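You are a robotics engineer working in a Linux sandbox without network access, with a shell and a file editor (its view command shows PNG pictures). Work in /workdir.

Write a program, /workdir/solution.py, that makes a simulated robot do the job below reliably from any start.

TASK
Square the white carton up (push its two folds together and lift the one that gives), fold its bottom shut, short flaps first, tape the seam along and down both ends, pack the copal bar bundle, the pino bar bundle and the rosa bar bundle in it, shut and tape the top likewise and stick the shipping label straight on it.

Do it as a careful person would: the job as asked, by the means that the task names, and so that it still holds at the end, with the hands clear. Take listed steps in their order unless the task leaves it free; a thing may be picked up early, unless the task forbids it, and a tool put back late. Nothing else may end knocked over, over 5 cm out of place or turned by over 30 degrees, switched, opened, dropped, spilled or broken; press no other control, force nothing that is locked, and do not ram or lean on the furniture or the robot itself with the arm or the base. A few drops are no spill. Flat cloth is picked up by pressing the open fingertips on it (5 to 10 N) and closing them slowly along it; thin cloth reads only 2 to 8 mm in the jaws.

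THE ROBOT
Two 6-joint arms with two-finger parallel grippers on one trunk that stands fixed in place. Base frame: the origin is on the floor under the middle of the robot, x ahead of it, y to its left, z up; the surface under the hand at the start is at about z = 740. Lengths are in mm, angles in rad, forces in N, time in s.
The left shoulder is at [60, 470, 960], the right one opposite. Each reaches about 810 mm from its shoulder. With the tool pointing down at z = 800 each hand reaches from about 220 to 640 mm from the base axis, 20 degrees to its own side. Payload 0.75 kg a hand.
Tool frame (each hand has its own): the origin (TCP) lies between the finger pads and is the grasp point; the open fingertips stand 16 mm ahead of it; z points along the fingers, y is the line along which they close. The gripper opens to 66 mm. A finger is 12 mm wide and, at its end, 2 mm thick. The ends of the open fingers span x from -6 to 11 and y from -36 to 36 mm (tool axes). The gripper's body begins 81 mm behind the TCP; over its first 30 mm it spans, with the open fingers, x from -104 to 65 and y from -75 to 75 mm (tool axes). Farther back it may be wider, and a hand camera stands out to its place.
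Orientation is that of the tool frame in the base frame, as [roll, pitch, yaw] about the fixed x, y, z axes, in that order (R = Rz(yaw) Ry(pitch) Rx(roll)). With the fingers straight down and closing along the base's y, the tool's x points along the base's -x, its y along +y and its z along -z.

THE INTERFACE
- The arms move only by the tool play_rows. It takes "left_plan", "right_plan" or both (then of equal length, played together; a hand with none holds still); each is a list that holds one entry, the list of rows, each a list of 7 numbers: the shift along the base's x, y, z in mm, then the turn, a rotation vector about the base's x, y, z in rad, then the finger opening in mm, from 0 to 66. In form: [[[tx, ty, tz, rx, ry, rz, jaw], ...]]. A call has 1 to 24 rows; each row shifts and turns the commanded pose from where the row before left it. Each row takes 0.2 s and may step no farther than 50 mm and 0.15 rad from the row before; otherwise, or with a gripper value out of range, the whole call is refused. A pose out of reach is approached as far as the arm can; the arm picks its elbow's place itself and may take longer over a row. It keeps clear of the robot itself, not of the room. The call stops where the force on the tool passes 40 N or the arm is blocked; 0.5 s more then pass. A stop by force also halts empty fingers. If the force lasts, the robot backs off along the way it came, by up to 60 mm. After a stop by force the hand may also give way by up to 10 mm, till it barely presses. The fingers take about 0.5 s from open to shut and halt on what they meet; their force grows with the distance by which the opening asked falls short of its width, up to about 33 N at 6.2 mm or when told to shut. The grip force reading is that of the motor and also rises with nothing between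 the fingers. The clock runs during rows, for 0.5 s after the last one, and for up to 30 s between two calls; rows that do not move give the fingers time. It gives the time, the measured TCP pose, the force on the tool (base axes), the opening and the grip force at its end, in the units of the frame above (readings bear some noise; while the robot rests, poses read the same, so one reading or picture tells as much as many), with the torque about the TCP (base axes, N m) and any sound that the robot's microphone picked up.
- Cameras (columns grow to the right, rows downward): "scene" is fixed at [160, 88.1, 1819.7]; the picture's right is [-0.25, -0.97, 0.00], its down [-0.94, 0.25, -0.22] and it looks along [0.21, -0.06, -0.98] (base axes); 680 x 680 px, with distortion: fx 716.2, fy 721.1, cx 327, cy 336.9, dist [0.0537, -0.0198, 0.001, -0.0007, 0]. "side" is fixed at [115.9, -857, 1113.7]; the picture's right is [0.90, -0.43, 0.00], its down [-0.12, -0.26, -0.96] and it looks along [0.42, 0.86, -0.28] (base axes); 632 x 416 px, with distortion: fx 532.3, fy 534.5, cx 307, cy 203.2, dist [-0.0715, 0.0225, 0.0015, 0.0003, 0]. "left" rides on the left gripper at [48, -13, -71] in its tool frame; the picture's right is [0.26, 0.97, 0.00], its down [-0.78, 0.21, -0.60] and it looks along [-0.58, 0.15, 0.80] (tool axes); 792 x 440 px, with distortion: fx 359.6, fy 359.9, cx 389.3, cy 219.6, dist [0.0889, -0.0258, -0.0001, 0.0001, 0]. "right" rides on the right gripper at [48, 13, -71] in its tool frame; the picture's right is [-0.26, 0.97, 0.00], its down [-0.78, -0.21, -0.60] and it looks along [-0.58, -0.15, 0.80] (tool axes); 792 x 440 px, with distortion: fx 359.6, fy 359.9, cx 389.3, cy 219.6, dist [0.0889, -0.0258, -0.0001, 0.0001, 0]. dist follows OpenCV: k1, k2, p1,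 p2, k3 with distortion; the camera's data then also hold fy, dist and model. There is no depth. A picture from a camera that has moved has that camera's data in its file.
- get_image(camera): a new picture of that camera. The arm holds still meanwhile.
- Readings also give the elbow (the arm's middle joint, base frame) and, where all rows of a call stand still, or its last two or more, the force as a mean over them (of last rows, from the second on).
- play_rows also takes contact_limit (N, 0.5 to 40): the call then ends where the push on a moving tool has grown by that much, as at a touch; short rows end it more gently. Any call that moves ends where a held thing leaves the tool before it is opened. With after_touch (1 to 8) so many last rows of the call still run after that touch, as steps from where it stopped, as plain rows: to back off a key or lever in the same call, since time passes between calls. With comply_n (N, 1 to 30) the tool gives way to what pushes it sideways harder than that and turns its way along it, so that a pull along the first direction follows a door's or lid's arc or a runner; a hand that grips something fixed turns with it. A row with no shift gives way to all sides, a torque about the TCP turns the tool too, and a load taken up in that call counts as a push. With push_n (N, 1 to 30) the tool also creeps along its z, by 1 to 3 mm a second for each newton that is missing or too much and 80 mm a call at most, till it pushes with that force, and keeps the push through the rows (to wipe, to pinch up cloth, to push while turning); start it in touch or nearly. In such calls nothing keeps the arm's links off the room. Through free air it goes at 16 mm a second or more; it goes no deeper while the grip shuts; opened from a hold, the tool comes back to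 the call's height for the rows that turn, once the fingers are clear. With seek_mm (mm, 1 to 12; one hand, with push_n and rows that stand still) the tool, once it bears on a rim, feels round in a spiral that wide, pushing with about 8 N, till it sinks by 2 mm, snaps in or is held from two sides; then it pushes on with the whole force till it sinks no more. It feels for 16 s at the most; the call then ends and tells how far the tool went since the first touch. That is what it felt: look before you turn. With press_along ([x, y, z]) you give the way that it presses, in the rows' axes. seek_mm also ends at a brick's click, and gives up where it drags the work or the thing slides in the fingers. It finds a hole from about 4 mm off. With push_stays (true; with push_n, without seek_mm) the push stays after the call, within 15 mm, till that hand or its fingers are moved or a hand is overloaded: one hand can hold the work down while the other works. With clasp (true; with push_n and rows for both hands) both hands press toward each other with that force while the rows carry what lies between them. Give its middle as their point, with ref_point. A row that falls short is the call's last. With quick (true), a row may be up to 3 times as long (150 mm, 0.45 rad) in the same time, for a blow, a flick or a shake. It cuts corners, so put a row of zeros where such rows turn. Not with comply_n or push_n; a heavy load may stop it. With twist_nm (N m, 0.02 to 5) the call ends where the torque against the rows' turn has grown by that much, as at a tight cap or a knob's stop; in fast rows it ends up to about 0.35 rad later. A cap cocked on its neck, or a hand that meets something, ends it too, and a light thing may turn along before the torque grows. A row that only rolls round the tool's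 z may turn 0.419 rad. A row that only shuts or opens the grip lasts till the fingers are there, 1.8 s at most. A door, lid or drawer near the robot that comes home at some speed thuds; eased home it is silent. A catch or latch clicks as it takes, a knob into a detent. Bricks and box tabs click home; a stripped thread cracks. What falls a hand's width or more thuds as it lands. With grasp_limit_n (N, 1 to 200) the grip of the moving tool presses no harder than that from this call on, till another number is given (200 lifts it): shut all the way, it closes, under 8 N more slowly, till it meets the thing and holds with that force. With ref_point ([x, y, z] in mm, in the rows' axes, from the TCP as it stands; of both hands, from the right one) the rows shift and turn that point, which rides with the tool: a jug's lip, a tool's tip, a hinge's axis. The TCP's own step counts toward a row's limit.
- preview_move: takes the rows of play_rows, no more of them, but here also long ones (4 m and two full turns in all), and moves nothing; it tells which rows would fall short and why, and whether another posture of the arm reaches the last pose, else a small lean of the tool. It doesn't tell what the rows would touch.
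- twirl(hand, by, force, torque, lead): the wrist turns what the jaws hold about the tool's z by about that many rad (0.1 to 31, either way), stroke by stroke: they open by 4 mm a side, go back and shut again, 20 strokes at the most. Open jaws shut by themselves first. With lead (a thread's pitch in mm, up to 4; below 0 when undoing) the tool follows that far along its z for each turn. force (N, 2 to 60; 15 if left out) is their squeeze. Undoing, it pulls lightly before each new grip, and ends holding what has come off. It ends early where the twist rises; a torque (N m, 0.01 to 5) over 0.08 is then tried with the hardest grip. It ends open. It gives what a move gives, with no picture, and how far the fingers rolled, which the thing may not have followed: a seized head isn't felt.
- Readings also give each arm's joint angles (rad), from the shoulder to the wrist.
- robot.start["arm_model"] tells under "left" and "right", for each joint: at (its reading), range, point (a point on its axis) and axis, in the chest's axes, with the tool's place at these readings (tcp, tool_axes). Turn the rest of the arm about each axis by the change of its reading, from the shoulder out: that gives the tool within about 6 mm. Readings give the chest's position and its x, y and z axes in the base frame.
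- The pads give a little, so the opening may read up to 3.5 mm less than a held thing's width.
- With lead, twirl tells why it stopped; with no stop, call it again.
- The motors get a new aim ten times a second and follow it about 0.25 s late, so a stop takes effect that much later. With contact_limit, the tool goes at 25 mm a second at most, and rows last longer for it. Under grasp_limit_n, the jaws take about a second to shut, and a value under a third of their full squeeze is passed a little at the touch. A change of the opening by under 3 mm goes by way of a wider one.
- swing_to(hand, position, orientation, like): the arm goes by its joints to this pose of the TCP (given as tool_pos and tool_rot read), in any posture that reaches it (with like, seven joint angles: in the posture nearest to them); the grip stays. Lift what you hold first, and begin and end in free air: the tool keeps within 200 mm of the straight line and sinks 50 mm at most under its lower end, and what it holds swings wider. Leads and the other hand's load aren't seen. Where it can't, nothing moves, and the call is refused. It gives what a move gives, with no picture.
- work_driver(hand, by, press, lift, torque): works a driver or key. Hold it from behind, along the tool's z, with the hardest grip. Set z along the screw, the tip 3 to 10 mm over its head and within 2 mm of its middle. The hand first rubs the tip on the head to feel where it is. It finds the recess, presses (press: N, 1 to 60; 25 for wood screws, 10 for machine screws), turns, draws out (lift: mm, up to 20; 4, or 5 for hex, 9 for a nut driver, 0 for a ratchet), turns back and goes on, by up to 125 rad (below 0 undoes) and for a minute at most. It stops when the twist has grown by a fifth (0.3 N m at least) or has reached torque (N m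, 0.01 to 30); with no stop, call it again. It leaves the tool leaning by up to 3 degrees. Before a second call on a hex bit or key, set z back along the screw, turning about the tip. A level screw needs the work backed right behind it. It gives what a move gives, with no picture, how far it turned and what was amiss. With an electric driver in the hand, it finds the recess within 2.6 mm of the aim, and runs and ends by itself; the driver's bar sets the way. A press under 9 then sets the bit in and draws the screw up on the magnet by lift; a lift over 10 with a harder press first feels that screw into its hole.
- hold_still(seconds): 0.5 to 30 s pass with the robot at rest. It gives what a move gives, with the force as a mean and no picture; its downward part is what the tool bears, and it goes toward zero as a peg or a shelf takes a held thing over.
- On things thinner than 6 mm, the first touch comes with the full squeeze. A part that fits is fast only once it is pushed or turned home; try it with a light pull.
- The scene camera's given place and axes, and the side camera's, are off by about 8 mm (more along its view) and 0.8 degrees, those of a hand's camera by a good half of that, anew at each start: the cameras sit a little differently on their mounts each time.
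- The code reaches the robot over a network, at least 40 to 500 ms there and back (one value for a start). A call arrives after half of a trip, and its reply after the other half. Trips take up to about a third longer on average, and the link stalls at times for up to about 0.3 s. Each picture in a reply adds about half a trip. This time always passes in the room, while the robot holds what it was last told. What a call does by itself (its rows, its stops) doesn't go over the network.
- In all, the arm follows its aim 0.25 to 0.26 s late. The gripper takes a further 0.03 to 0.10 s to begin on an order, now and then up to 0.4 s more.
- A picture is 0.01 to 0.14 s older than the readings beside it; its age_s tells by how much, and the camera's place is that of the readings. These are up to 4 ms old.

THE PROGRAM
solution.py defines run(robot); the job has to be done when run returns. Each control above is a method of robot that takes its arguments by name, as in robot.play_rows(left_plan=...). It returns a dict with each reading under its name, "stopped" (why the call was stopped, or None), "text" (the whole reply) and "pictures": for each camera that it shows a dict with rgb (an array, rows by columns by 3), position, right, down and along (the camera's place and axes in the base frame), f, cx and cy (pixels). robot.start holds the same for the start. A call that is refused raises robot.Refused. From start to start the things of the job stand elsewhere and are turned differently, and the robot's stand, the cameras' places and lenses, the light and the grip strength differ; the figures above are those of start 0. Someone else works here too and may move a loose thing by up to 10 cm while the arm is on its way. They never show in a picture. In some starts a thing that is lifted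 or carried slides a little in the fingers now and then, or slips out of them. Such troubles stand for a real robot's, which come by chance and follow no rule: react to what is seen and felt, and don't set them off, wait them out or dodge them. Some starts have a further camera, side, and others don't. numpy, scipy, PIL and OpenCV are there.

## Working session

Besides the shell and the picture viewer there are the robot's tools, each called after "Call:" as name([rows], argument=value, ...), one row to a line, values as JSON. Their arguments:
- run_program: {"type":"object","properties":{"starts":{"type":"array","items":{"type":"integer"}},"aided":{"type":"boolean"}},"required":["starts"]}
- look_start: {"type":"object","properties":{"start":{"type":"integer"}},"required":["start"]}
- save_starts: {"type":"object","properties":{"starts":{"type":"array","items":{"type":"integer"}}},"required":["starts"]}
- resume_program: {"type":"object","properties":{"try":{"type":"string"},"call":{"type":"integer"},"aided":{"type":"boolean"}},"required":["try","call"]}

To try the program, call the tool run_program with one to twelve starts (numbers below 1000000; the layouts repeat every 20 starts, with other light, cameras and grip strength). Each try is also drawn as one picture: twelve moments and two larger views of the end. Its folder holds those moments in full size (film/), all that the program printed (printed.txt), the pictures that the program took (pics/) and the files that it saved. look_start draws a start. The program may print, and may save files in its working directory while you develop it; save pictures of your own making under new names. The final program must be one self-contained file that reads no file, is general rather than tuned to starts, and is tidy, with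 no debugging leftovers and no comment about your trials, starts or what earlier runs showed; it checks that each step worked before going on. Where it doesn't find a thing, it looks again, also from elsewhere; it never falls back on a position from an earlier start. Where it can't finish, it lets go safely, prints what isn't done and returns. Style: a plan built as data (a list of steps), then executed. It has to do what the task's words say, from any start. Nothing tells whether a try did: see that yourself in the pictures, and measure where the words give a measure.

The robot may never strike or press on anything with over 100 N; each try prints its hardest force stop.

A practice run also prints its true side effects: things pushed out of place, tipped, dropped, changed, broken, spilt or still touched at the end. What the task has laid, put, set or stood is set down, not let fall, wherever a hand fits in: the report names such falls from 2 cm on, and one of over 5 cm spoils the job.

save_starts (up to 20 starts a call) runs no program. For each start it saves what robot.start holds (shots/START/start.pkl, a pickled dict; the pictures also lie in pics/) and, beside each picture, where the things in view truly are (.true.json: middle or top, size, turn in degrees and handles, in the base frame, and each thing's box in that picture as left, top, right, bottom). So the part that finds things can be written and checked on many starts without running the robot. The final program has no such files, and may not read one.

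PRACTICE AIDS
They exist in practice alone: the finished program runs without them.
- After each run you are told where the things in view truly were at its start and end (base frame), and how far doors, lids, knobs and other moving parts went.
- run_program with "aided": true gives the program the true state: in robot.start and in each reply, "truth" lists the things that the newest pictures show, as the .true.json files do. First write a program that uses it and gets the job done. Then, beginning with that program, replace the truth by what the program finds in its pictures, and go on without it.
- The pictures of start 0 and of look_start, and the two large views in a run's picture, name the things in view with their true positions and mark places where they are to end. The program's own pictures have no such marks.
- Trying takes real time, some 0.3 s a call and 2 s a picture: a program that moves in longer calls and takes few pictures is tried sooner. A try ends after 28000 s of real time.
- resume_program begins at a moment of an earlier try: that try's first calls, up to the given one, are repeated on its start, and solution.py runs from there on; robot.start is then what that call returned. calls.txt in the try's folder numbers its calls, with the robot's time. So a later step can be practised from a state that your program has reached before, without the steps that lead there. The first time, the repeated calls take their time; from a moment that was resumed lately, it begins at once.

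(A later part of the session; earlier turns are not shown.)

```bash
cd /workdir/dev; cat src/45_sight*; cat src/20_cam*
```

```text
# ---------------------------------------------------------------- seeing

CELL = 4.0
BENCH_GRID = np.stack(np.meshgrid(np.arange(100, 900, CELL), np.arange(-820, 560, CELL), TABLE,
                                  indexing="ij"), -1)[:, :, 0]


def white_of(views):
    """The colour in which a camera shows white card; if that is overexposed, the bench tells it."""
    points = BENCH_GRID[50:160:2, 90:280:2]
    pixels = 1.0 + np.concatenate([v.rgb[tuple(v.pixels(points[v.shows(points)]).astype(int))] for v in views])
    brownest = np.argsort(pixels[:, 0] / pixels[:, 2])[int(0.65 * len(pixels)):int(0.9 * len(pixels))]
    white = np.median(pixels[brownest], 0) / (0.57, 0.46, 0.363)
    card = pixels[norm(pixels / white - 1) < 0.2]
    return np.median(card, 0) if len(card) > 200 and white.max() < 245 else white


def evidence(views, points, paints, screens=()):
    """From 1 where all the views show the points in those colours to -1 where they show others."""
    votes, weights = 0, 0.02
    for view in views:
        weight = view.shows(points, screens) * unit(view.p - points)[..., 2] ** 2
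        votes = votes + weight * (2 * view.painted(points, paints) - 1)
        weights = weights + weight
    return votes / weights


def sightings(thing, views, others, within=2000):
    """Yield the thing, placed where its marks and a rim of bare bench fit the views best, then next best."""
    marks = thing.marks
    cells = int(max(norm(mark.p[:2]) + norm(mark.half) for mark in marks) / CELL) + 6
    near = np.abs(BENCH_GRID - thing.foot) < within + cells * CELL
    grid = BENCH_GRID[near[:, 0, 0]][:, near[0, :, 1]]
    taken = np.any([block.distance(grid) < 12 for block in others], 0)
    maps = [np.where(taken, -float(paints != "bench"), evidence(views, grid + Z * height, paints, others))
            for height, paints in [(mark.p[2], mark.paints) for mark in marks] + [(0, "bench")]]
    patch = np.stack(np.mgrid[-cells:cells + 1, -cells:cells + 1, :1], -1)[:, :, 0] * CELL
    scores = []
    for yaw in thing.yaws:
        gaps = [mark.distance(patch @ level(yaw) + Z * mark.p[2]) for mark in marks]
        shapes = [gap < 1 for gap in gaps] + [np.abs(np.min(gaps, 0) - 14) < 6]
        *inside, rim = (cv2.filter2D(m, -1, shape / shape.sum(), borderType=cv2.BORDER_CONSTANT)
                        for m, shape in zip(maps, shapes))
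        scores.append(np.mean(inside, 0) + np.min(inside, 0) + rim)
    scores = vec(scores)
    for _ in range(4):
        k, i, j = np.unravel_index(scores.argmax(), scores.shape)
        yield thing.placed(*grid[i, j, :2], thing.yaws[k])
        alike = np.abs(wrap(vec(thing.yaws) - thing.yaws[k], 360)) < 50
        scores[alike[:, None, None] & (norm(grid - grid[i, j]) < 60)] = -np.inf


def outline_profiles(parts, view, others, reach):
    """Look across the parts' outline, wherever the view shows it, for edges within reach.

    Gives for each point its part, its place in that part, the direction across the outline,
    the offsets that were looked at, how much like an edge each is, and the size of a pixel.
    """
    rows = vec([[i, *row] for i, part in enumerate(parts) for row in part.outline((view.p - part.p) @ part.R)])
    index, local = rows[:, 0].astype(int), rows[:, 1:4]
    points = on_parts(parts, index, local)
    out = unit(np.cross(on_parts(parts, index, local + rows[:, 4:]) - points, points - view.p))
    out *= np.sign(((points - on_parts(parts, index, 0 * local)) * out).sum(1))[:, None]
    depth, rays = norm(points - view.p), unit(points + 2.5 * out - view.p)
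    seen = view.shows(points, others)
    for i, part in enumerate(parts):
        alike = vec([15 if other.paints == part.paints else -8 for other in parts])
        seen &= (index == i) | (part.depth(view.p, rays) > depth + alike[index])
    index, local, points, out, pixel = (a[seen] for a in (index, local, points, out, depth / view.K[0, 0]))
    step = np.maximum(0.8 * pixel, reach / 22)
    offsets = np.outer(step, np.arange(-24, 25))
    line = points[:, None] + offsets[..., None] * out[:, None]
    colour, own = view.colours(line), view.painted(line, "")
    for paints in {part.paints for part in parts}:
        some = np.isin(index, [i for i, part in enumerate(parts) if part.paints == paints])
        own[some] = view.painted(line[some], paints)
    change = norm(colour[:, 4:-2] - colour[:, 2:-4]) + 1e-6
    peak = (change / ndimage.maximum_filter1d(change, 7, axis=1)) ** 6
    edge = peak * change**2 / (change**2 + 0.08**2) * own[:, :-6] * np.where(own[:, 6:], 0.4, 1)
    return index, local, out, offsets[:, 3:-3], edge, pixel


def on_parts(parts, index, local):
    p, R = vec([part.p for part in parts]), vec([part.R for part in parts])
    return p[index] + np.einsum("nij,nj->ni", R[index], local)


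def outline_edges(thing, views, others, reach):
    parts = thing.blocks()
    return [np.concatenate(column) for column in zip(*(outline_profiles(parts, v, others, reach) for v in views))]


def confirmed(thing, views, others, slack=1.5):
    """For each point of the thing's outline in each view, whether there is an edge."""
    *_, offsets, edge, pixel = outline_edges(thing, views, others, 0)
    return (edge * (np.abs(offsets) < slack + pixel[:, None])).max(1) > 0.2


def support(thing, views, others):
    """The share of the thing's outline along which the views show an edge."""
    edges = confirmed(thing, views, others)
    return edges.sum() / (len(edges) + 8)


def likeliest(things, views, others):
    """The one of the things whose outline explains the most edges and misses the fewest."""
    return max(things, key=lambda thing: (confirmed(thing, views, others, 3) - 0.5).sum())


def fit(thing, views, others, spread, axes=np.eye(3), reaches=(24, 12, 6, 4)):
    """The thing, nudged till its outline lies on the edges in the views.

    spread tells how far its shift (3), turn (3) and shape (5) may be off.
    """
    spread = np.pad(vec(spread), (0, 11 - len(spread)))
    freedoms = np.diag(spread)[spread > 0]
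    x = np.zeros(len(freedoms))
    for reach in reaches:
        index, local, out, offsets, edge, pixel = outline_edges(thing.nudged(x @ freedoms, axes), views, others, reach)
        here, *moved = (on_parts(thing.nudged(y @ freedoms, axes).blocks(), index, local)
                        for y in (x, *(x + 0.01 * np.eye(len(x)))))
        J = np.stack([((points - here) * out).sum(1) / 0.01 for points in moved], 1)
        dx = 0 * x
        for blur in reach * np.geomspace(0.6, 0.25, 8):
            variance = blur**2 + 0.5 * pixel**2
            odds = edge * np.exp(-(offsets - (J @ dx)[:, None]) ** 2 / (2 * variance[:, None])) + 1e-9
            weight = 0.3 * odds.sum(1) / (odds.sum(1) + 0.6) / variance
            found = (odds * offsets).sum(1) / odds.sum(1)
            dx = np.linalg.solve(J.T @ (J * weight[:, None]) + np.eye(len(x)), J.T @ (weight * found) - x)
        x += dx
    return thing.nudged(x @ freedoms, axes)


FLAP_ANGLES = np.arange(-70, 96, 1.5)


def flutes(carton, wall, views, others):
    """How clearly the views show the striped cut edge of an upper flap, for each angle that it may have."""
    parts = carton.blocks()
    flap = parts.pop(4 + 4 * carton.upper + wall)
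    middles = vec([carton.on_flap(-parts[wall].R[:, 2], angle, FLAP)[0] for angle in FLAP_ANGLES])
    points, total = middles[:, None] + np.outer(spaced(flap.half[0] - 3, 1), flap.R[:, 0]), 0
    for view in views:
        shade = np.log(view.colours(points)[..., 0])
        before, here, after = shade[:, :-8], shade[:, 4:-4], shade[:, 8:]   # the flutes are 8 mm apart
        stripes = np.abs(here - (before + after) / 2) - np.abs(after - before)
        total += np.sqrt(np.maximum((stripes * view.shows(points[:, 4:-4], others + parts)).mean(1), 0))
    return ndimage.gaussian_filter1d(total, 0.7)


def reshaped(carton, views, others):
    """The carton, fitted with its upper flaps or, if it lies, its walls at the angles that are seen."""
    if carton.stands:
        for wall in 0, 2, 1, 3:
            clearness = flutes(carton, wall, views, others)
            if clearness.max() > 0.2:
                carton = carton.folded(wall, FLAP_ANGLES[clearness.argmax()])
        return fit(carton, views, others, carton.spread)
    share = support(carton, views, others)
    if share > 0.75:
        return carton
    other = likeliest([changed(carton, opened=angle) for angle in range(2, 105, 3)], views, others)
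    other = fit(other, views, others, other.spread)
    return other if support(other, views, others) > share + 0.08 else carton


def recognise(guesses, views, others, doubted=0):
    """The first guess that fits the views, fitted; the first few are doubted, unless they fit very well."""
    found, most = None, 0.52
    for count, guess in enumerate(guesses):
        thing = fit(guess, views, others, guess.spread)
        if isinstance(thing, Carton) and (count == 0 or support(thing, views, others) > 0.3):
            thing = reshaped(thing, views, others)
        share = support(thing, views, others)
        if share > most:
            found, most = thing, share + 0.03
        if found and (share > 0.8 or count >= doubted):
            break
    return found


@Motion("look at the bench", (210, 270, 150, 340, 430, 550, 60, -100), (1070, 1020), (0, -40, 40, -90))
def viewing(rig, arm, target, swivel, distance, height, roll):
    p = vec(*(target - level(swivel * arm.side) @ arm.toward(target) * distance)[:2], height)
    yield {arm: [Way(p, gaze(arm, p, target, roll), 66, hop=True)]}


def gaze(arm, p, target, roll):
    """The tool rotation at p that shows the target in the hand's camera, beside the fingers."""
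    R = frame(target - p, -Z) @ turn(Z, roll * arm.side)
    return R @ frame(vec(-0.35, 0.09 * arm.side, 0.93), X).T


def overview(rig, target, swivel=0, free=None):
    """Pictures of a place from the fixed cameras and from the free hands, which go to see it."""
    arms = free or rig.arms
    rig.go({arm: viewing.plan(rig, arm, target, swivel)[0][arm] for arm in arms})
    return rig.glance(*arms)


def locate(rig, name, views=None, free=None):
    """Find the named thing in these views, or else in new ones from here and there; give the views."""
    def looks():
        if views:
            yield views, 120
        gathered = []
        for shift, swivel, within in (0, 0, 160), (-120, -30, 2000), (80, 25, 2000):
            gathered += overview(rig, thing.foot + vec(shift, 0, min(thing.p[2] - TABLE, 115)), swivel, free)
            yield gathered, within

    thing, others = rig.things[name], rig.blocks(name)
    for some, within in looks():
        for state in dict.fromkeys((thing, rig.last_seen.get(name, thing))):
            searches = [sightings(guise, some, others, within) for guise in state.guises()]
            guesses = itertools.chain([state], itertools.chain.from_iterable(zip(*searches)))
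            found = recognise(guesses, some, others, len(searches))
            if found:
                rig.last_seen[name] = rig.note(found)
                return some
    raise Trouble(f"the {name} is not to be seen")


def grip_on(rig, arm, name, grip, spread, views):
    """How the hand truly holds the named thing, which it should have in that grip; None if that is not seen."""
    thing, others = rig.things[name].held(arm.tip, arm.pose[1], grip), rig.blocks(name)
    thing = fit(thing, views, others, spread, thing.R)
    return thing.grip(arm.tip, arm.pose[1]) if support(thing, views, others) > 0.33 else None



# ---------------------------------------------------------------- cameras

PAINTS = {   # red, green over red and blue over red, where white card is (1, 1, 1)
    "card": (0.8, 1, 1), "bench": (0.52, 0.81, 0.65), "wrap": (0.68, 0.915, 0.85),
    "copal": (0.78, 1.08, 1.13), "pino": (0.8, 0.95, 1.035), "rosa": (0.83, 0.9, 0.945),
    "slate": (0.3, 1.07, 1.17), "black": (0.2, 1, 1.02), "red": (0.6, 0.4, 0.36),
    "tape": (0.55, 0.65, 0.33), "green": (0.5, 1.35, 1.15), "blue": (0.55, 1.2, 1.55),
    "floor": (0.24, 0.89, 0.74)}


class View:
    """A picture, the place from which it was taken and how the arms then stood."""

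    def __init__(self, name, picture, arms, origin):
        self.name = name
        self.arm = next((arm for arm in arms if arm.name == name), None)
        self.postures = {arm: (arm.read, arm.width) for arm in arms}
        self.rgb = np.ascontiguousarray(picture["rgb"], np.uint8)
        self.K = vec([picture["f"], 0, picture["cx"]],
                     [0, picture.get("fy", picture["f"]), picture["cy"]], [0, 0, 1])
        self.dist = vec(picture.get("dist", [0] * 5))
        self.p = origin + picture["position"]
        self.R = frame(picture["along"], picture["right"])
        self.mount = self.p, self.R
        if self.arm:
            self.read = self.arm.read
            p, R = self.arm.fk(self.read)
            self.mount = R.T @ (self.p - p), R.T @ self.R

    def correct(self, error):
        """Apply the camera's mounting error and its arm's joint offsets."""
        self.p, self.R = self.mount[0] + error[:3], spin(error[3:]) @ self.mount[1]
        if self.arm:
            p, R = self.arm.fk(self.read + self.arm.offsets)
            self.p, self.R = p + R @ self.p, R @ self.R
        return self

    def bearings(self, pixels):
        n = cv2.undistortPoints(vec(pixels).reshape(-1, 1, 2), self.K, self.dist)[:, 0]
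        return unit(np.c_[n, np.ones(len(n))])

    def project(self, points):
        c = (points - self.p) @ self.R
        depth = np.maximum(c[..., 2], 1e-3)
        x, y = c[..., 0] / depth, c[..., 1] / depth
        k1, k2, p1, p2, k3 = self.dist
        r2 = np.minimum(x * x + y * y, 2.5)
        s = 1 + r2 * (k1 + r2 * (k2 + r2 * k3)) + 2 * np.clip(p1 * y + p2 * x, -0.1, 0.1)
        return np.stack([x * s + p2 * r2, y * s + p1 * r2], -1) * self.K.diagonal()[:2] + self.K[:2, 2]

    def develop(self, white):
        """Name the colour of each pixel."""
        self.image = cv2.GaussianBlur(np.minimum(self.rgb / white, 255 / white.max()), (0, 0), 0.8) + 0.01
        shade = np.dstack([0.13 * np.log(self.image[..., 0]), self.image[..., 1:] / self.image[..., :1]])
        self.paints = np.argmin([norm(shade - (0.13 * np.log(r), g, b)) for r, g, b in PAINTS.values()], 0)
        return self

    def arm_depth(self):
        """How far off an arm is in the way, for each square of 8 pixels."""
        rows, columns = np.mgrid[4:self.rgb.shape[0] + 4:8, 4:self.rgb.shape[1] + 4:8]
        rays = self.bearings(np.dstack([columns, rows])) @ self.R.T
        body = np.concatenate([whole_arm(arm, *posture) for arm, posture in self.postures.items()])
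        offset, radius = body[:, :3] - self.p, body[:, 3] + 0.012 * norm(body[:, :3] - self.p)
        along = rays @ offset.T
        hit = (along > 0) & (norm(offset) > radius + 8) & (norm(offset) ** 2 - along**2 < radius**2)
        return np.where(hit, along, np.inf).min(1).reshape(rows.shape)

    def pixels(self, points):
        return np.clip(self.project(points), 0, vec(self.rgb.shape[1::-1]) - 1).T[::-1]

    def colours(self, points):
        pixels = self.pixels(points)
        return vec([ndimage.map_coordinates(self.image[..., k], pixels, order=1) for k in range(3)]).T

    def painted(self, points, paints):
        """Whether the picture shows each point in one of the named colours."""
        row, column = np.rint(self.pixels(points)).astype(int)
        return np.isin(list(PAINTS), paints.split())[self.paints[row, column]].T

    def shows(self, points, screens=()):
        """Whether each point is in the picture, with neither the robot nor a screen before it."""
        row, column = self.pixels(points).astype(int)
        height, width, _ = self.rgb.shape
        depth, rays = norm(points - self.p), unit(points - self.p)
        seen = ((row > 3) & (row < height - 4) & (column > 3) & (column < width - 4)).T
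        seen &= (rays @ self.R[:, 2] > 0.5) & (self.arm_depth[row // 8, column // 8].T > depth)
        for block in (STAND, *screens):
            seen[seen] = block.depth(self.p, rays[seen]) > depth[seen]
        return seen


def features(view):
    """Bearings and descriptors of the strongest features; they are sought tile by tile, to save memory."""
    grey = cv2.cvtColor(view.rgb, cv2.COLOR_RGB2GRAY)
    grey = cv2.resize(grey, None, fx=2, fy=2, interpolation=cv2.INTER_CUBIC)
    sift, found, tile, rim = cv2.SIFT_create(contrastThreshold=0.015), [], 576, 64
    for row, column in itertools.product(*(range(0, size, tile) for size in grey.shape)):
        top, left = max(row - rim, 0), max(column - rim, 0)
        keys, looks = sift.detectAndCompute(grey[top:row + tile + rim, left:column + tile + rim], None)
        for i, key in enumerate(keys):
            x, y = key.pt[0] + left, key.pt[1] + top
            if 0 <= x - column < tile and 0 <= y - row < tile:
                found.append((key.response, (x, y), looks[i]))
    if len(found) < 20:
        return None
    _, pixels, looks = zip(*sorted(found, key=lambda feature: -feature[0])[:1500])
    looks = np.array(looks)
    return view.bearings(vec(pixels) / 2 - 0.375), np.sqrt(looks / looks.sum(1, keepdims=True))


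def shared_rays(a, b):
    """Bearings of the features that two pictures have in common."""
    score = a[1] @ b[1].T
    best = score.argmax(1)
    second, first = np.partition(score, -2, axis=1)[:, -2:].T
    keep = (1 - first < 0.56 * (1 - second)) & (score.argmax(0)[best] == np.arange(len(best)))
    ra, rb = a[0][keep], b[0][best[keep]]
    if len(ra) < 15:
        return None
    _, agree = cv2.findEssentialMat(ra[:, :2] / ra[:, 2:], rb[:, :2] / rb[:, 2:], np.eye(3),
                                    cv2.RANSAC, 0.99, 1 / 400)
    if agree is None or np.count_nonzero(agree) < 14:
        return None
    pick = np.flatnonzero(agree)
    pick = pick[::len(pick) // 60 + 1]
    return ra[pick], rb[pick]


def fit_errors(views, arms):
    """Find the joint offsets and camera errors that make the rays of all views meet.

    Sets the arms' offsets; gives the errors by camera and the median miss in rad.
    """
    found = [features(v) for v in views]
    pairs = [(i, j, shared_rays(found[i], found[j]))
             for i, j in itertools.combinations(range(len(views)), 2) if found[i] and found[j]]
    pairs = [(np.full(len(r[0]), i), np.full(len(r[0]), j), *r) for i, j, r in pairs if r]
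    if len(pairs) < len(views):
        raise Trouble("the pictures have too little in common")
    i, j, ra, rb = (np.concatenate(column) for column in zip(*pairs))
    names = sorted({v.name for v in views})
    joint_spread = vec(20, 5, 5, 40, 40, 40) / 1000

    def errors(x):
        for arm, z in zip(arms, x.reshape(-1, 6)):
            arm.offsets = z * joint_spread
        on_hand = [arm.name for arm in arms]
        return {n: z * np.repeat([3, 0.006] if n in on_hand else [10, 0.012], 3)
                for n, z in zip(names, x.reshape(-1, 6)[len(arms):])}

    def misses(x):
        e = errors(x)
        p = vec([v.correct(e[v.name]).p for v in views])
        R = vec([v.R for v in views])
        a, b = np.einsum("nij,nj->ni", R[i], ra), np.einsum("nij,nj->ni", R[j], rb)
        na, nb = np.cross(p[j] - p[i], a), np.cross(p[j] - p[i], b)
        return (na * b).sum(1) / np.hypot(norm(na), norm(nb))

    x = np.zeros(6 * (len(arms) + len(names)))
    for scale in (0.06, 0.02, 0.008, 0.003, 0.0015, 0.001, 0.001, 0.001):
        r = misses(x)
        J = np.stack([(misses(x + 1e-4 * e) - r) / 1e-4 for e in np.eye(len(x))], 1)
        w = 0.1 / (scale**2 + r**2)
        x -= np.linalg.solve(J.T @ (J * w[:, None]) + np.eye(len(x)), J.T @ (r * w) + x)
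    return errors(x), float(np.median(np.abs(misses(x))))
```

```bash
cd /workdir/dev; cat src/30_rig* src/40_things* src/50_start*
```

```text
# ---------------------------------------------------------------- the robot

NO_PUSH = np.zeros(3)
CALL_ROWS = 24


class Way:
    """A waypoint of one hand: the TCP at p, or the fingertips at tip, or a shift by.

    Turn and jaw stay as they are if left out; the push ends unless it is given again.
    The hand goes there in a straight line, or with hop by any route through free air.
    leaves is a thing that the hand acts on, as it is meant to be by then.
    """

    def __init__(self, p=None, R=None, jaw=None, tip=None, by=None, push=NO_PUSH,
                 rows=1, speed=150, hop=False, leaves=None):
        self.p, self.R, self.jaw, self.tip, self.by, self.push = p, R, jaw, tip, by, push
        self.rows, self.speed, self.hop, self.leaves = rows, speed, hop, leaves

    def after(self, p, R, jaw, push=NO_PUSH):
        R = R if self.R is None else self.R
        if self.p is not None:
            p = self.p
        if self.tip is not None:
            p = self.tip - TIP * R[:, 2]
        if self.by is not None:
            p = p + self.by
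        return p, R, jaw if self.jaw is None else self.jaw, push if self.push is None else self.push


def stay(rows=1, jaw=None, leaves=None):
    return Way(jaw=jaw, push=None, rows=rows, speed=np.inf, leaves=leaves)


class Rig:
    """The robot, moved and read in true coordinates, and what it knows of the bench."""

    def __init__(self, robot):
        self.robot = robot
        self.left, self.right = self.arms = Arm("left", 1), Arm("right", -1)
        self.fixed_cameras = [c for c in ("scene", "side") if c in robot.start["pictures"]]
        self.camera_errors, self.whites = {}, {}
        self.origin = np.zeros(3)   # where the origin of the robot's readings lies
        self.album = []             # the views taken for the calibration
        self.things = {}            # by name, as they should be by now
        self.last_seen = {}
        self.heard = ""
        self.fold_trim = 0.0        # how much higher than usual the flat carton's fold is to be pushed
        self.tapings = collections.Counter()   # how often each end of the carton has been taped
        self.bare = None            # which cells of BENCH_GRID were bare bench at first
        self.take(robot.start)
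        self.rest_here()

    @property
    def carton(self):
        return self.things["carton"]

    @property
    def bench_front(self):
        return BENCH_GRID[np.argmax(self.bare.sum(1) > 60), 0, 0]

    def is_bare(self, points):
        cells = np.rint((points - BENCH_GRID[0, 0]) / CELL).astype(int)[:, :2]
        return self.bare[tuple(np.clip(cells, 0, vec(self.bare.shape) - 1).astype(int).T)].mean() > 0.95

    def other(self, arm):
        return self.right if arm is self.left else self.left

    def note(self, thing):
        self.things[thing.name] = thing
        return thing

    def supposing(self, thing):
        return changed(self, things={**self.things, thing.name: thing})

    def blocks(self, *but):
        """All that stands on the bench, but for the named things."""
        return [block for name, thing in self.things.items() if name not in but for block in thing.blocks()]

    def shift_origin(self, shift):
        self.origin = self.origin + shift
        for arm in self.arms:
            arm.shoulder = arm.shoulder + shift
            arm.aim, arm.goal = ((p + shift, R) for p, R in (arm.aim, arm.goal))

    def take(self, reply):
        self.heard += str(reply.get("heard", ""))
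        for arm in self.arms:
            R = Rotation.from_euler("xyz", reply[arm.name + "_tool_rot"]).as_matrix()
            arm.read = arm.ik(self.origin + reply[arm.name + "_tool_pos"], R)
            arm.width = reply[arm.name + "_gripper_width"]
            arm.force = vec(reply[arm.name + "_wrist_force"])

    def rest_here(self):
        self.unsure = {arm.name for arm in self.arms}
        for arm in self.arms:
            arm.aim, arm.goal, arm.push = arm.fk(arm.read), arm.pose, NO_PUSH

    def call(self, control, **arguments):
        try:
            reply = getattr(self.robot, control)(**arguments)
        except self.robot.Refused as refusal:
            self.rest_here()
            raise Trouble(f"a move was refused ({refusal})") from refusal
        self.take(reply)
        if reply.get("stopped") or any("out of reach" in key for key in reply):
            self.rest_here()
            raise Trouble(f"a move was cut short ({reply['stopped'] or 'out of reach'})")

    def look(self, camera):
        picture = self.robot.get_image(camera=camera)["pictures"][camera]
        view = View(camera, picture, self.arms, self.origin).correct(self.camera_errors.get(camera, np.zeros(6)))
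        return view.develop(self.whites[camera]) if self.whites else view

    def glance(self, *arms):
        """New pictures from the fixed cameras and from these hands."""
        self.call("hold_still", seconds=0.5)
        return [self.look(camera) for camera in (*self.fixed_cameras, *(arm.name for arm in arms))]

    def swing(self, arm, p, R):
        """Go to a pose by an absolute command, which also makes the aim known."""
        arm.aim = arm.aim_for(p, R, NO_PUSH)
        self.call("swing_to", hand=arm.name, position=(arm.aim[0] - self.origin).tolist(),
                  orientation=Rotation.from_matrix(arm.aim[1]).as_euler("xyz").tolist(),
                  like=np.insert(arm.ik(*arm.aim), 2, 0).tolist())
        self.unsure.discard(arm.name)

    def play(self, paths, **options):
        """Follow {arm: [(p, R, jaw, push), ...]}, one entry a row."""
        for arm, path in paths.items():
            if min(arm.slack(*station[:2]) for station in path) < min(-4, arm.slack(*arm.goal) - 1):
                raise Trouble(f"the {arm.name} hand cannot reach there")
        rows = []
        for stations in zip(*paths.values()):
            steps = []
            for arm, (p, R, jaw, push) in zip(paths, stations):
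                old, arm.aim, arm.jaw = arm.aim, arm.aim_for(p, R, push), jaw
                steps.append(np.r_[arm.aim[0] - old[0], rotvec(arm.aim[1] @ old[1].T), jaw])
            steps = vec(steps)
            parts = int(max(norm(steps[:, :3]).max() / 49, norm(steps[:, 3:6]).max() / 0.148)) + 1
            steps[:, :6] /= parts
            rows += [steps] * parts
        for first in range(0, len(rows), CALL_ROWS):
            plans = {arm.name + "_plan": [vec(rows[first:first + CALL_ROWS])[:, k].tolist()]
                     for k, arm in enumerate(paths)}
            self.call("play_rows", **plans, **options)

    def follow(self, legs, **options):
        """Move through [{arm: Way}, ...] in straight lines."""
        paths = {arm: [(*arm.goal, arm.jaw, arm.push)] for arm in legs[0]}
        for leg in legs:
            ends = [(paths[arm][-1], way.after(*paths[arm][-1])) for arm, way in leg.items()]
            count = max(max(way.rows, int(np.ceil(stride(a, b) / (0.2 * way.speed) - 1e-6)))
                        for way, (a, b) in zip(leg.values(), ends))
            for path, (a, b) in zip(paths.values(), ends):
                path += [(a[0] + t * (b[0] - a[0]), spin(t * rotvec(b[1] @ a[1].T)) @ a[1],
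                          b[2], a[3] + t * (b[3] - a[3])) for t in fractions(count)]
        self.play({arm: path[1:] for arm, path in paths.items()}, **options)

    def travel(self, leg):
        """Move to {arm: Way} through free air, by the plainest route that keeps clear."""
        routes, cargo = {}, {}
        for arm, way in leg.items():
            p, R, jaw, _ = way.after(*arm.goal, arm.jaw)
            routes[arm] = detours(arm, p, R, jaw, 250 if way.leaves else 500)
            if way.leaves:
                cargo[arm] = (way.leaves.points(30) - p) @ R
        blocks = self.blocks(*(way.leaves.name for way in leg.values() if way.leaves))

        def timed(waiting, *picks):
            moves = {arm: routes[arm][pick] for arm, pick in zip(routes, picks)}
            if waiting:
                moves[waiting] = [stay()] * len(moves[self.other(waiting)]) + moves[waiting]
            return moves

        def margin(option, _):
            moves = timed(*option)
            return passage({arm: [stay()] + moves.get(arm, []) for arm in self.arms}, blocks, cargo)

        orders = (None, *leg) if len(leg) > 1 else (None,)
        options = mixes(orders, *(range(len(route)) for route in routes.values()))
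        self.go(timed(*choose("move the hands", margin, options)))
        for arm in leg:
            if arm.name in self.unsure or norm(arm.pose[0] - arm.goal[0]) > 9:
                self.swing(arm, *arm.goal)

    def go(self, *phases, **options):
        """Move through phases of the form {arm: [Way, ...]}, the hands in step."""
        for phase in phases:
            legs = [dict(zip(phase, ways)) for ways in itertools.zip_longest(*phase.values(), fillvalue=stay())]
            for hops, some in itertools.groupby(legs, lambda leg: any(way.hop for way in leg.values())):
                some = list(some)
                if hops:
                    for leg in some:
                        self.travel({arm: way for arm, way in leg.items() if way.hop})
                else:
                    self.follow(some, **options)
                self.things.update({way.leaves.name: way.leaves for leg in some for way in leg.values() if way.leaves})

    def park(self, *arms):
        arms = [arm for arm in arms if norm(arm.goal[0] - parked(arm)[0]) > 20]
        self.go({arm: [Way(*parked(arm), hop=True)] for arm in arms})

    def trim(self, arm, height):
        """Bring the fingertips as near to a height as the joints' friction lets them come."""
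        for _ in range(4):
            if abs(height - arm.tip[2]) > 0.7:
                self.go({arm: [Way(by=0.7 * (height - arm.tip[2]) * Z)]})

    def feel_down(self, *arms):
        """Lower the hands bit by bit till they rest on the bench; give their tips' heights over it."""
        free = {arm: arm.force[2] for arm in arms}
        for _ in range(7):
            self.go({arm: [Way(by=-1.5 * Z)] for arm in free})
            free = {arm: min(force, arm.force[2]) for arm, force in free.items() if arm.force[2] < force + 4.5}
        return {arm: np.clip(arm.tip[2] - TABLE, -4, 3) for arm in arms}


# ---------------------------------------------------------------- the things

PALE = "card wrap pino rosa"
STEEL = PALE + " copal slate blue"


@functools.lru_cache(64)
def grid_of(parts, step):
    return np.concatenate([part.points(step) for part in parts])


class Thing:
    """Something made of parts. Marks are level patches of colour by which it is first spotted."""

    parts = marks = ()
    yaws = range(-180, 180, 5)
    spread = 10, 10, 1.5, 0, 0, 4   # how far it may be shifted and turned from where it is expected
    height = 0                      # of its origin, as it lies on the bench at first

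    def __init__(self, name, p=None, R=np.eye(3)):
        self.name, self.p, self.R = name, Z * (TABLE + self.height) if p is None else p, R

    def blocks(self):
        return [part.moved(self.p, self.R) for part in self.parts]

    def firm_blocks(self):
        return self.blocks()

    def guises(self):
        """The ways in which it may lie, wherever that is."""
        return [self]

    def points(self, step=20):
        return self.p + grid_of(self.parts, step) @ self.R.T

    @property
    def yaw(self):
        return yaw_of(self.R[:, 0])

    @property
    def foot(self):
        return vec(*self.p[:2], TABLE)

    @property
    def place(self):
        return vec(*self.foot[:2], self.yaw)

    def placed(self, x, y, yaw):
        return changed(self, p=vec(x, y, TABLE + self.height), R=level(yaw))

    def shifted(self, shift):
        return changed(self, p=self.p + shift)

    def sliding(self, place, bend=1):
        """Its states on a way to a place; with a bend over 1 it goes along x first, under 1 along y."""
        return [self.placed(*(self.place + (place - self.place) * t ** vec(1 / bend, bend, 1))) for t in fractions(8)]

    def nudged(self, x, axes):
        return changed(self, p=self.p + axes @ x[:3], R=spin(axes @ np.radians(x[3:6])) @ self.R)

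    def grip(self, tip, R):
        """A place of the fingertips and a turn of the tool, in the thing's own axes."""
        return (tip - self.p) @ self.R, self.R.T @ R

    def gripped(self, grip, off=NO_PUSH, **way):
        """The way at which a hand has that grip on it, or is off it by a shift."""
        return Way(tip=self.p + self.R @ grip[0] + off, R=self.R @ grip[1], **way)

    def brought(self, grip, **way):
        """The way at which a hand with that grip has brought it here."""
        return self.gripped(grip, leaves=self, **way)

    def held(self, tip, tool, grip):
        """The thing, where it is in that grip with the fingertips there and the tool turned so."""
        R = tool @ grip[1].T
        return changed(self, p=tip - R @ grip[0], R=R)


class Bundle(Thing):
    yaws = range(-90, 90, 4)
    parts = Block((0, 0, 12.5), (86.5, 17, 12), PALE + " copal"),

    @property
    def marks(self):
        return Block((0, 0, 20), (83, 13, 0), PALE + " copal"), Block((0, 0, 20), (20, 13, 0), self.name)


class Label(Thing):
    """Its x points from the edge that overhangs the feeder to the far edge."""

    parts = Block((0, 0, 0), (45, 30, 0.1), "card"),


class Feeder(Thing):
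    outlet = vec(-38, 0, 75)
    parts = Block((4.5, 0, 37), (54, 59, 37), "slate black"), Label.parts[0].moved(outlet, np.eye(3))
    marks = (Block((30, 0, 75), (24, 55, 0), "slate"), Block((-20, 46, 75), (25, 10, 0), "slate"),
             Block((-20, -46, 75), (25, 10, 0), "slate"), Block(outlet, (41, 26, 0), "card"))

    @property
    def label(self):
        return Label("label", self.p + self.R @ self.outlet, self.R)


class Leaflet(Thing):
    yaws = range(-40, 41, 3)
    parts = Block((-21, 0, 132.5), (1, 210, 151), "card", turn(Y, 30)),
    marks = (Block((-80, 0, 0), (15, 205, 0), PALE),
             Block((-80, 228, 0), (16, 12, 0), "bench"), Block((-80, -228, 0), (16, 12, 0), "bench"))


class Gun(Thing):
    """The tape gun. Its x runs along the handle to the head, its z along the roll's axle."""

    height = 27
    home = None                                  # its place at first
    hold = vec(44, 0, -16), leaning(X, 51, Z)    # the grip in which it hangs
    firmness = 1.0                               # how hard it is pressed on, against the usual
    pries = False                                # whether pressing it on pries the jaws open
    side = 1                                     # -1 if it has fallen on the wrong side
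    roller = vec(235, -34, 0)
    parts = (Block((5, 0, 0), (63, 10.5, 16), "red"), Drum((130, 26.5, 0), (53, 53, 26), "tape"),
             Drum((130, 26.5, 28), (37, 37, 2), "red"), Drum(roller, (12, 12, 27), "black slate tape"),
             Block((200, 6.5, 0), (52, 0.3, 24), "tape", level(-62.7)),
             Block((112, 9, -27), (57, 30, 0.7), STEEL))

    @property
    def marks(self):
        if self.side < 0:
            return (Block((-3, 0, 38), (50, 9, 0), "red"), Block((115, -9, 55), (40, 18, 0), STEEL),
                    Block((130, -64, 53), (25, 8, 0), "red tape"))
        return (Block((5, 0, 40), (58, 9, 0), "red"), Drum((130, 26.5, 53), (33, 33, 0), "red"),
                Drum((130, 26.5, 53), (50, 50, 0), "red tape"))

    @property
    def nose(self):
        return self.p + self.R @ self.roller

    @property
    def hangs(self):
        return abs(self.R[2, 2]) < 0.9

    @property
    def homed(self):
        return changed(self, side=1).placed(*self.home)

    @property
    def astray(self):
        return norm(self.points(1000) - self.homed.points(1000)).mean() > 30

    def guises(self):
        return [changed(self, side=side) for side in (1, -1)]

    def placed(self, x, y, yaw):
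        gun = super().placed(x, y, yaw)
        return gun if self.side > 0 else changed(gun, p=gun.p - 5 * Z, R=gun.R @ turn(Y, -4) @ turn(X, 180))


CARD = 3.6
LENGTH, WIDTH, FLAP = 210.0, 130.0, 65.0                  # inner sizes
END, SIDE = LENGTH / 2 + CARD / 2, WIDTH / 2 + CARD / 2   # from the middle to the middle of a wall
LONG_CREASE, SHORT_CREASE = 48.0, 44.0                    # from the middle to the flaps' creases
BOTTOM, TOP = 0, 1
LONG, SHORT = slice(0, 4, 2), slice(1, 4, 2)


@functools.lru_cache(64)
def carton_parts(opened, folds):
    """The four walls, the four bottom flaps and the four top flaps."""
    reach = WIDTH * vec(cos(opened), 0, sin(opened))
    left, right = vec(-LENGTH, 0, -WIDTH) / 2, vec(LENGTH, 0, -WIDTH) / 2
    corners = left, right, right + reach, left + reach, left
    walls, flaps = [], ([], [])
    for i, (a, b) in enumerate(zip(corners, corners[1:])):
        half, along = norm(b - a) / 2, unit(b - a)
        inward, crease = vec(-along[2], 0, along[0]), (LONG_CREASE, SHORT_CREASE)[i % 2]
        middle = (a + b - inward * CARD) / 2
        walls.append(Block(middle, (half, crease, CARD / 2), PALE, vec(along, Y, inward).T))
        for end, out in enumerate((-Y, Y)):
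            c, s = cos(folds[4 * end + i]), sin(folds[4 * end + i])
            axes = vec(along, out * c + inward * s, inward * c - out * s)
            flaps[end].append(Block(middle + out * crease + axes[1] * FLAP / 2,
                                    (half - 3, FLAP / 2, CARD / 2), PALE, axes.T))
    return *walls, *flaps[BOTTOM], *flaps[TOP]


class Carton(Thing):
    """Its x runs along it, y from bottom to top, z from the front wall to the back wall."""

    yaws = range(-150, -9, 3)
    height = WIDTH / 2 + CARD   # its origin is the middle that it has when square
    opened = 2.0                # angle between the front wall and the end walls
    flaps = np.zeros((2, 4))    # folded inward, by end and wall

    @property
    def parts(self):
        return carton_parts(self.opened, tuple(self.flaps.flat))

    def firm_blocks(self):
        return self.folded(LONG, -150).blocks()

    @property
    def marks(self):
        if self.opened < 45:
            return Block((WIDTH / 2, 0, 10), (165, 108, 0), "card"),
        return Block((0, 0, 45), (END, SIDE if self.stands else 110, 0), PALE + " tape"),

    @property
    def spread(self):
        if self.stands:
            return 10, 10, 1.5, 1, 1, 4, 2, *[1.5 if self.folds.min() > 80 else 6, 1.5] * 2
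        return 10, 10, 1, 0, 0, 4, 1 + self.opened / 20

    @property
    def flat(self):
        return self.opened < 7

    @property
    def stands(self):
        return abs(self.R[2, 1]) > 0.7

    @property
    def upper(self):
        return TOP if self.R[2, 1] > 0 else BOTTOM

    @property
    def folds(self):
        return self.flaps[self.upper]

    @property
    def rim(self):
        """Height of the upper long creases over the bench."""
        return 2 * LONG_CREASE + (CARD / 2 if self.upper == TOP else FLAP)

    @property
    def yaw(self):
        """Heading of the long axis, toward the robot's right."""
        return wrap(super().yaw + 70, 180) - 70

    @property
    def foot(self):
        middle = self.p + self.stands * self.R[:, 0] * WIDTH / 2 * cos(self.opened)
        return vec(*middle[:2], TABLE)

    @property
    def axes(self):
        """The foot, the long axis and the level axis across it, which points away from the robot."""
        return self.foot, heading(self.yaw), heading(self.yaw + 90)

    def wall(self, outward):
        """The number of the wall that faces that way."""
        return int(np.argmax(vec(-Z, X, Z, -X) @ (outward @ self.R)))

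    def fold(self, outward):
        """How far the upper flap of that wall is folded in."""
        return self.folds[self.wall(outward)]

    def on_flap(self, outward, angle, radius):
        """A point on the upper flap of that wall, were it folded so far, and the normal of its outer face."""
        wall = self.blocks()[self.wall(outward)]
        hinge = vec(*wall.p[:2], TABLE + self.rim - LONG_CREASE + wall.half[1])
        outward = heading(yaw_of(-wall.R[:, 2]))
        return hinge + radius * (Z * cos(angle) - outward * sin(angle)), outward * cos(angle) + Z * sin(angle)

    def placed(self, x, y, yaw):
        R = level(yaw - self.yaw)
        return changed(self, p=vec(x, y, TABLE) + R @ (self.p - self.foot), R=R @ self.R)

    def rolled(self, x, y, swivel, roll, lift=0):
        """Rolled about its long axis and turned about the upright, with its lowest edge lift over the bench."""
        carton = changed(self, p=vec(x, y, 0), R=level(swivel) @ turn(self.axes[1], roll) @ self.R)
        return carton.shifted(Z * (TABLE + lift - carton.points(1000)[:, 2].min()))

    def folded(self, which, angle):
        flaps = self.flaps.copy()
        flaps[self.upper, which] = angle
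        return changed(self, flaps=flaps)

    def nudged(self, x, axes):
        carton = self.folded(slice(4), self.folds + x[7:11])
        return changed(Thing.nudged(carton, x, axes), opened=self.opened + x[6])


# ---------------------------------------------------------------- steps: getting ready

BUNDLES = "copal", "pino", "rosa"
BENCH_MIDDLE = vec(560, -110, 780)
LOOKOUTS = ((460, 160, 1080, 30), (260, 320, 1000, -10), (260, 140, 1100, -170),
            (340, 240, 1020, -100), (450, 300, 950, -120), (280, 480, 960, -40))


def check(good, complaint):
    if not good:
        raise Trouble(complaint)


def approach(rig, name, motion, *arguments, free=None):
    """Go to where a motion begins and look at the named thing again; give the motion's other phases."""
    for _ in range(4):
        before, variant = rig.things[name], motion.variant(rig, *arguments)
        first = next(motion.phases(rig, *arguments, *variant))
        rig.go(first)
        locate(rig, name, rig.glance(*first), free)
        if norm(rig.things[name].points(1000) - before.points(1000)).max() < 18:
            first, *rest = motion.phases(rig, *arguments, *variant)
            rig.go({arm: [changed(route[-1], hop=False)] for arm, route in first.items()})
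            return rest
    raise Trouble(f"the {name} does not stay in its place")


def calibrate(rig):
    """Look at the bench from several postures and find the errors of joints and cameras."""
    rig.album = []
    for arm in rig.arms:
        rig.swing(arm, vec(380, 200 * arm.side - 40, 1060), DOWN)
    for x, y, z, roll in LOOKOUTS:
        places = {arm: vec(x, y * arm.side - 40, z) for arm in rig.arms}
        rig.travel({arm: Way(p, gaze(arm, p, BENCH_MIDDLE, roll), 66) for arm, p in places.items()})
        rig.call("hold_still", seconds=0.5)
        rig.album += [rig.look(arm.name) for arm in rig.arms]
    rig.park(*rig.arms)
    rig.album += rig.glance()
    goals = [arm.ik(*arm.goal) - arm.offsets for arm in rig.arms]
    rig.camera_errors, miss = fit_errors(rig.album, rig.arms)
    for arm, q in zip(rig.arms, goals):
        arm.goal = arm.fk(q + arm.offsets)
    check(miss < 0.002, "the pictures do not agree")


def align(rig, view):
    """Correct a fixed camera's error by the outlines of the things."""
    scenery = changed(Thing("scenery", view.p), parts=[block.moved(-view.p, np.eye(3)) for block in rig.blocks()])
    seen = fit(scenery, [view], [], (8, 8, 8, 0.8, 0.8, 0.8))
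    rig.camera_errors[view.name] -= np.r_[seen.p - view.p, rotvec(seen.R)]


def survey(rig):
    """Find the things on the bench, and the bench's height and extent."""
    views = rig.album + [rig.look(arm.name) for arm in rig.arms]
    rig.whites = {name: white_of([v for v in views if v.name == name]) for name in rig.camera_errors}
    views = [view.develop(rig.whites[view.name]) for view in views if view.name != "side"]
    rig.things, heights = {}, []
    for thing in Gun("gun"), Feeder("feeder"), Carton("carton"), Leaflet("leaflet"), *map(Bundle, BUNDLES):
        others, doubted = rig.blocks(), 0 if thing.name in BUNDLES else 3   # the bundles have one outline
        found = recognise(sightings(thing, views, others), views, others, doubted)
        for y in -150, 150, -400:
            if not found:
                views += overview(rig, vec(480, y, TABLE))
                found = recognise(sightings(thing, views, others), views, others, doubted)
        check(found or thing.name == "leaflet", f"the {thing.name} is not to be seen")
        if found:
            heights.append(fit(rig.note(found), views, others, (3, 3, 6), reaches=(8, 4)).p[2] - thing.p[2])
    shift = -Z * np.median(heights)
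    rig.shift_origin(shift)
    for view in views:
        view.p = view.p + shift
    for name, thing in rig.things.items():
        thing = changed(thing, p=thing.foot + Z * thing.height)
        rig.note(fit(thing, views, rig.blocks(name), (3, 3, 0, 0, 0, 1), reaches=(6, 4)))
    if "side" in rig.fixed_cameras:   # it has too few features in common with the other cameras
        align(rig, rig.look("side"))
    rig.things["gun"].home = rig.things["gun"].place
    rig.bare = evidence(views, BENCH_GRID, "bench", rig.blocks()) > 0
```

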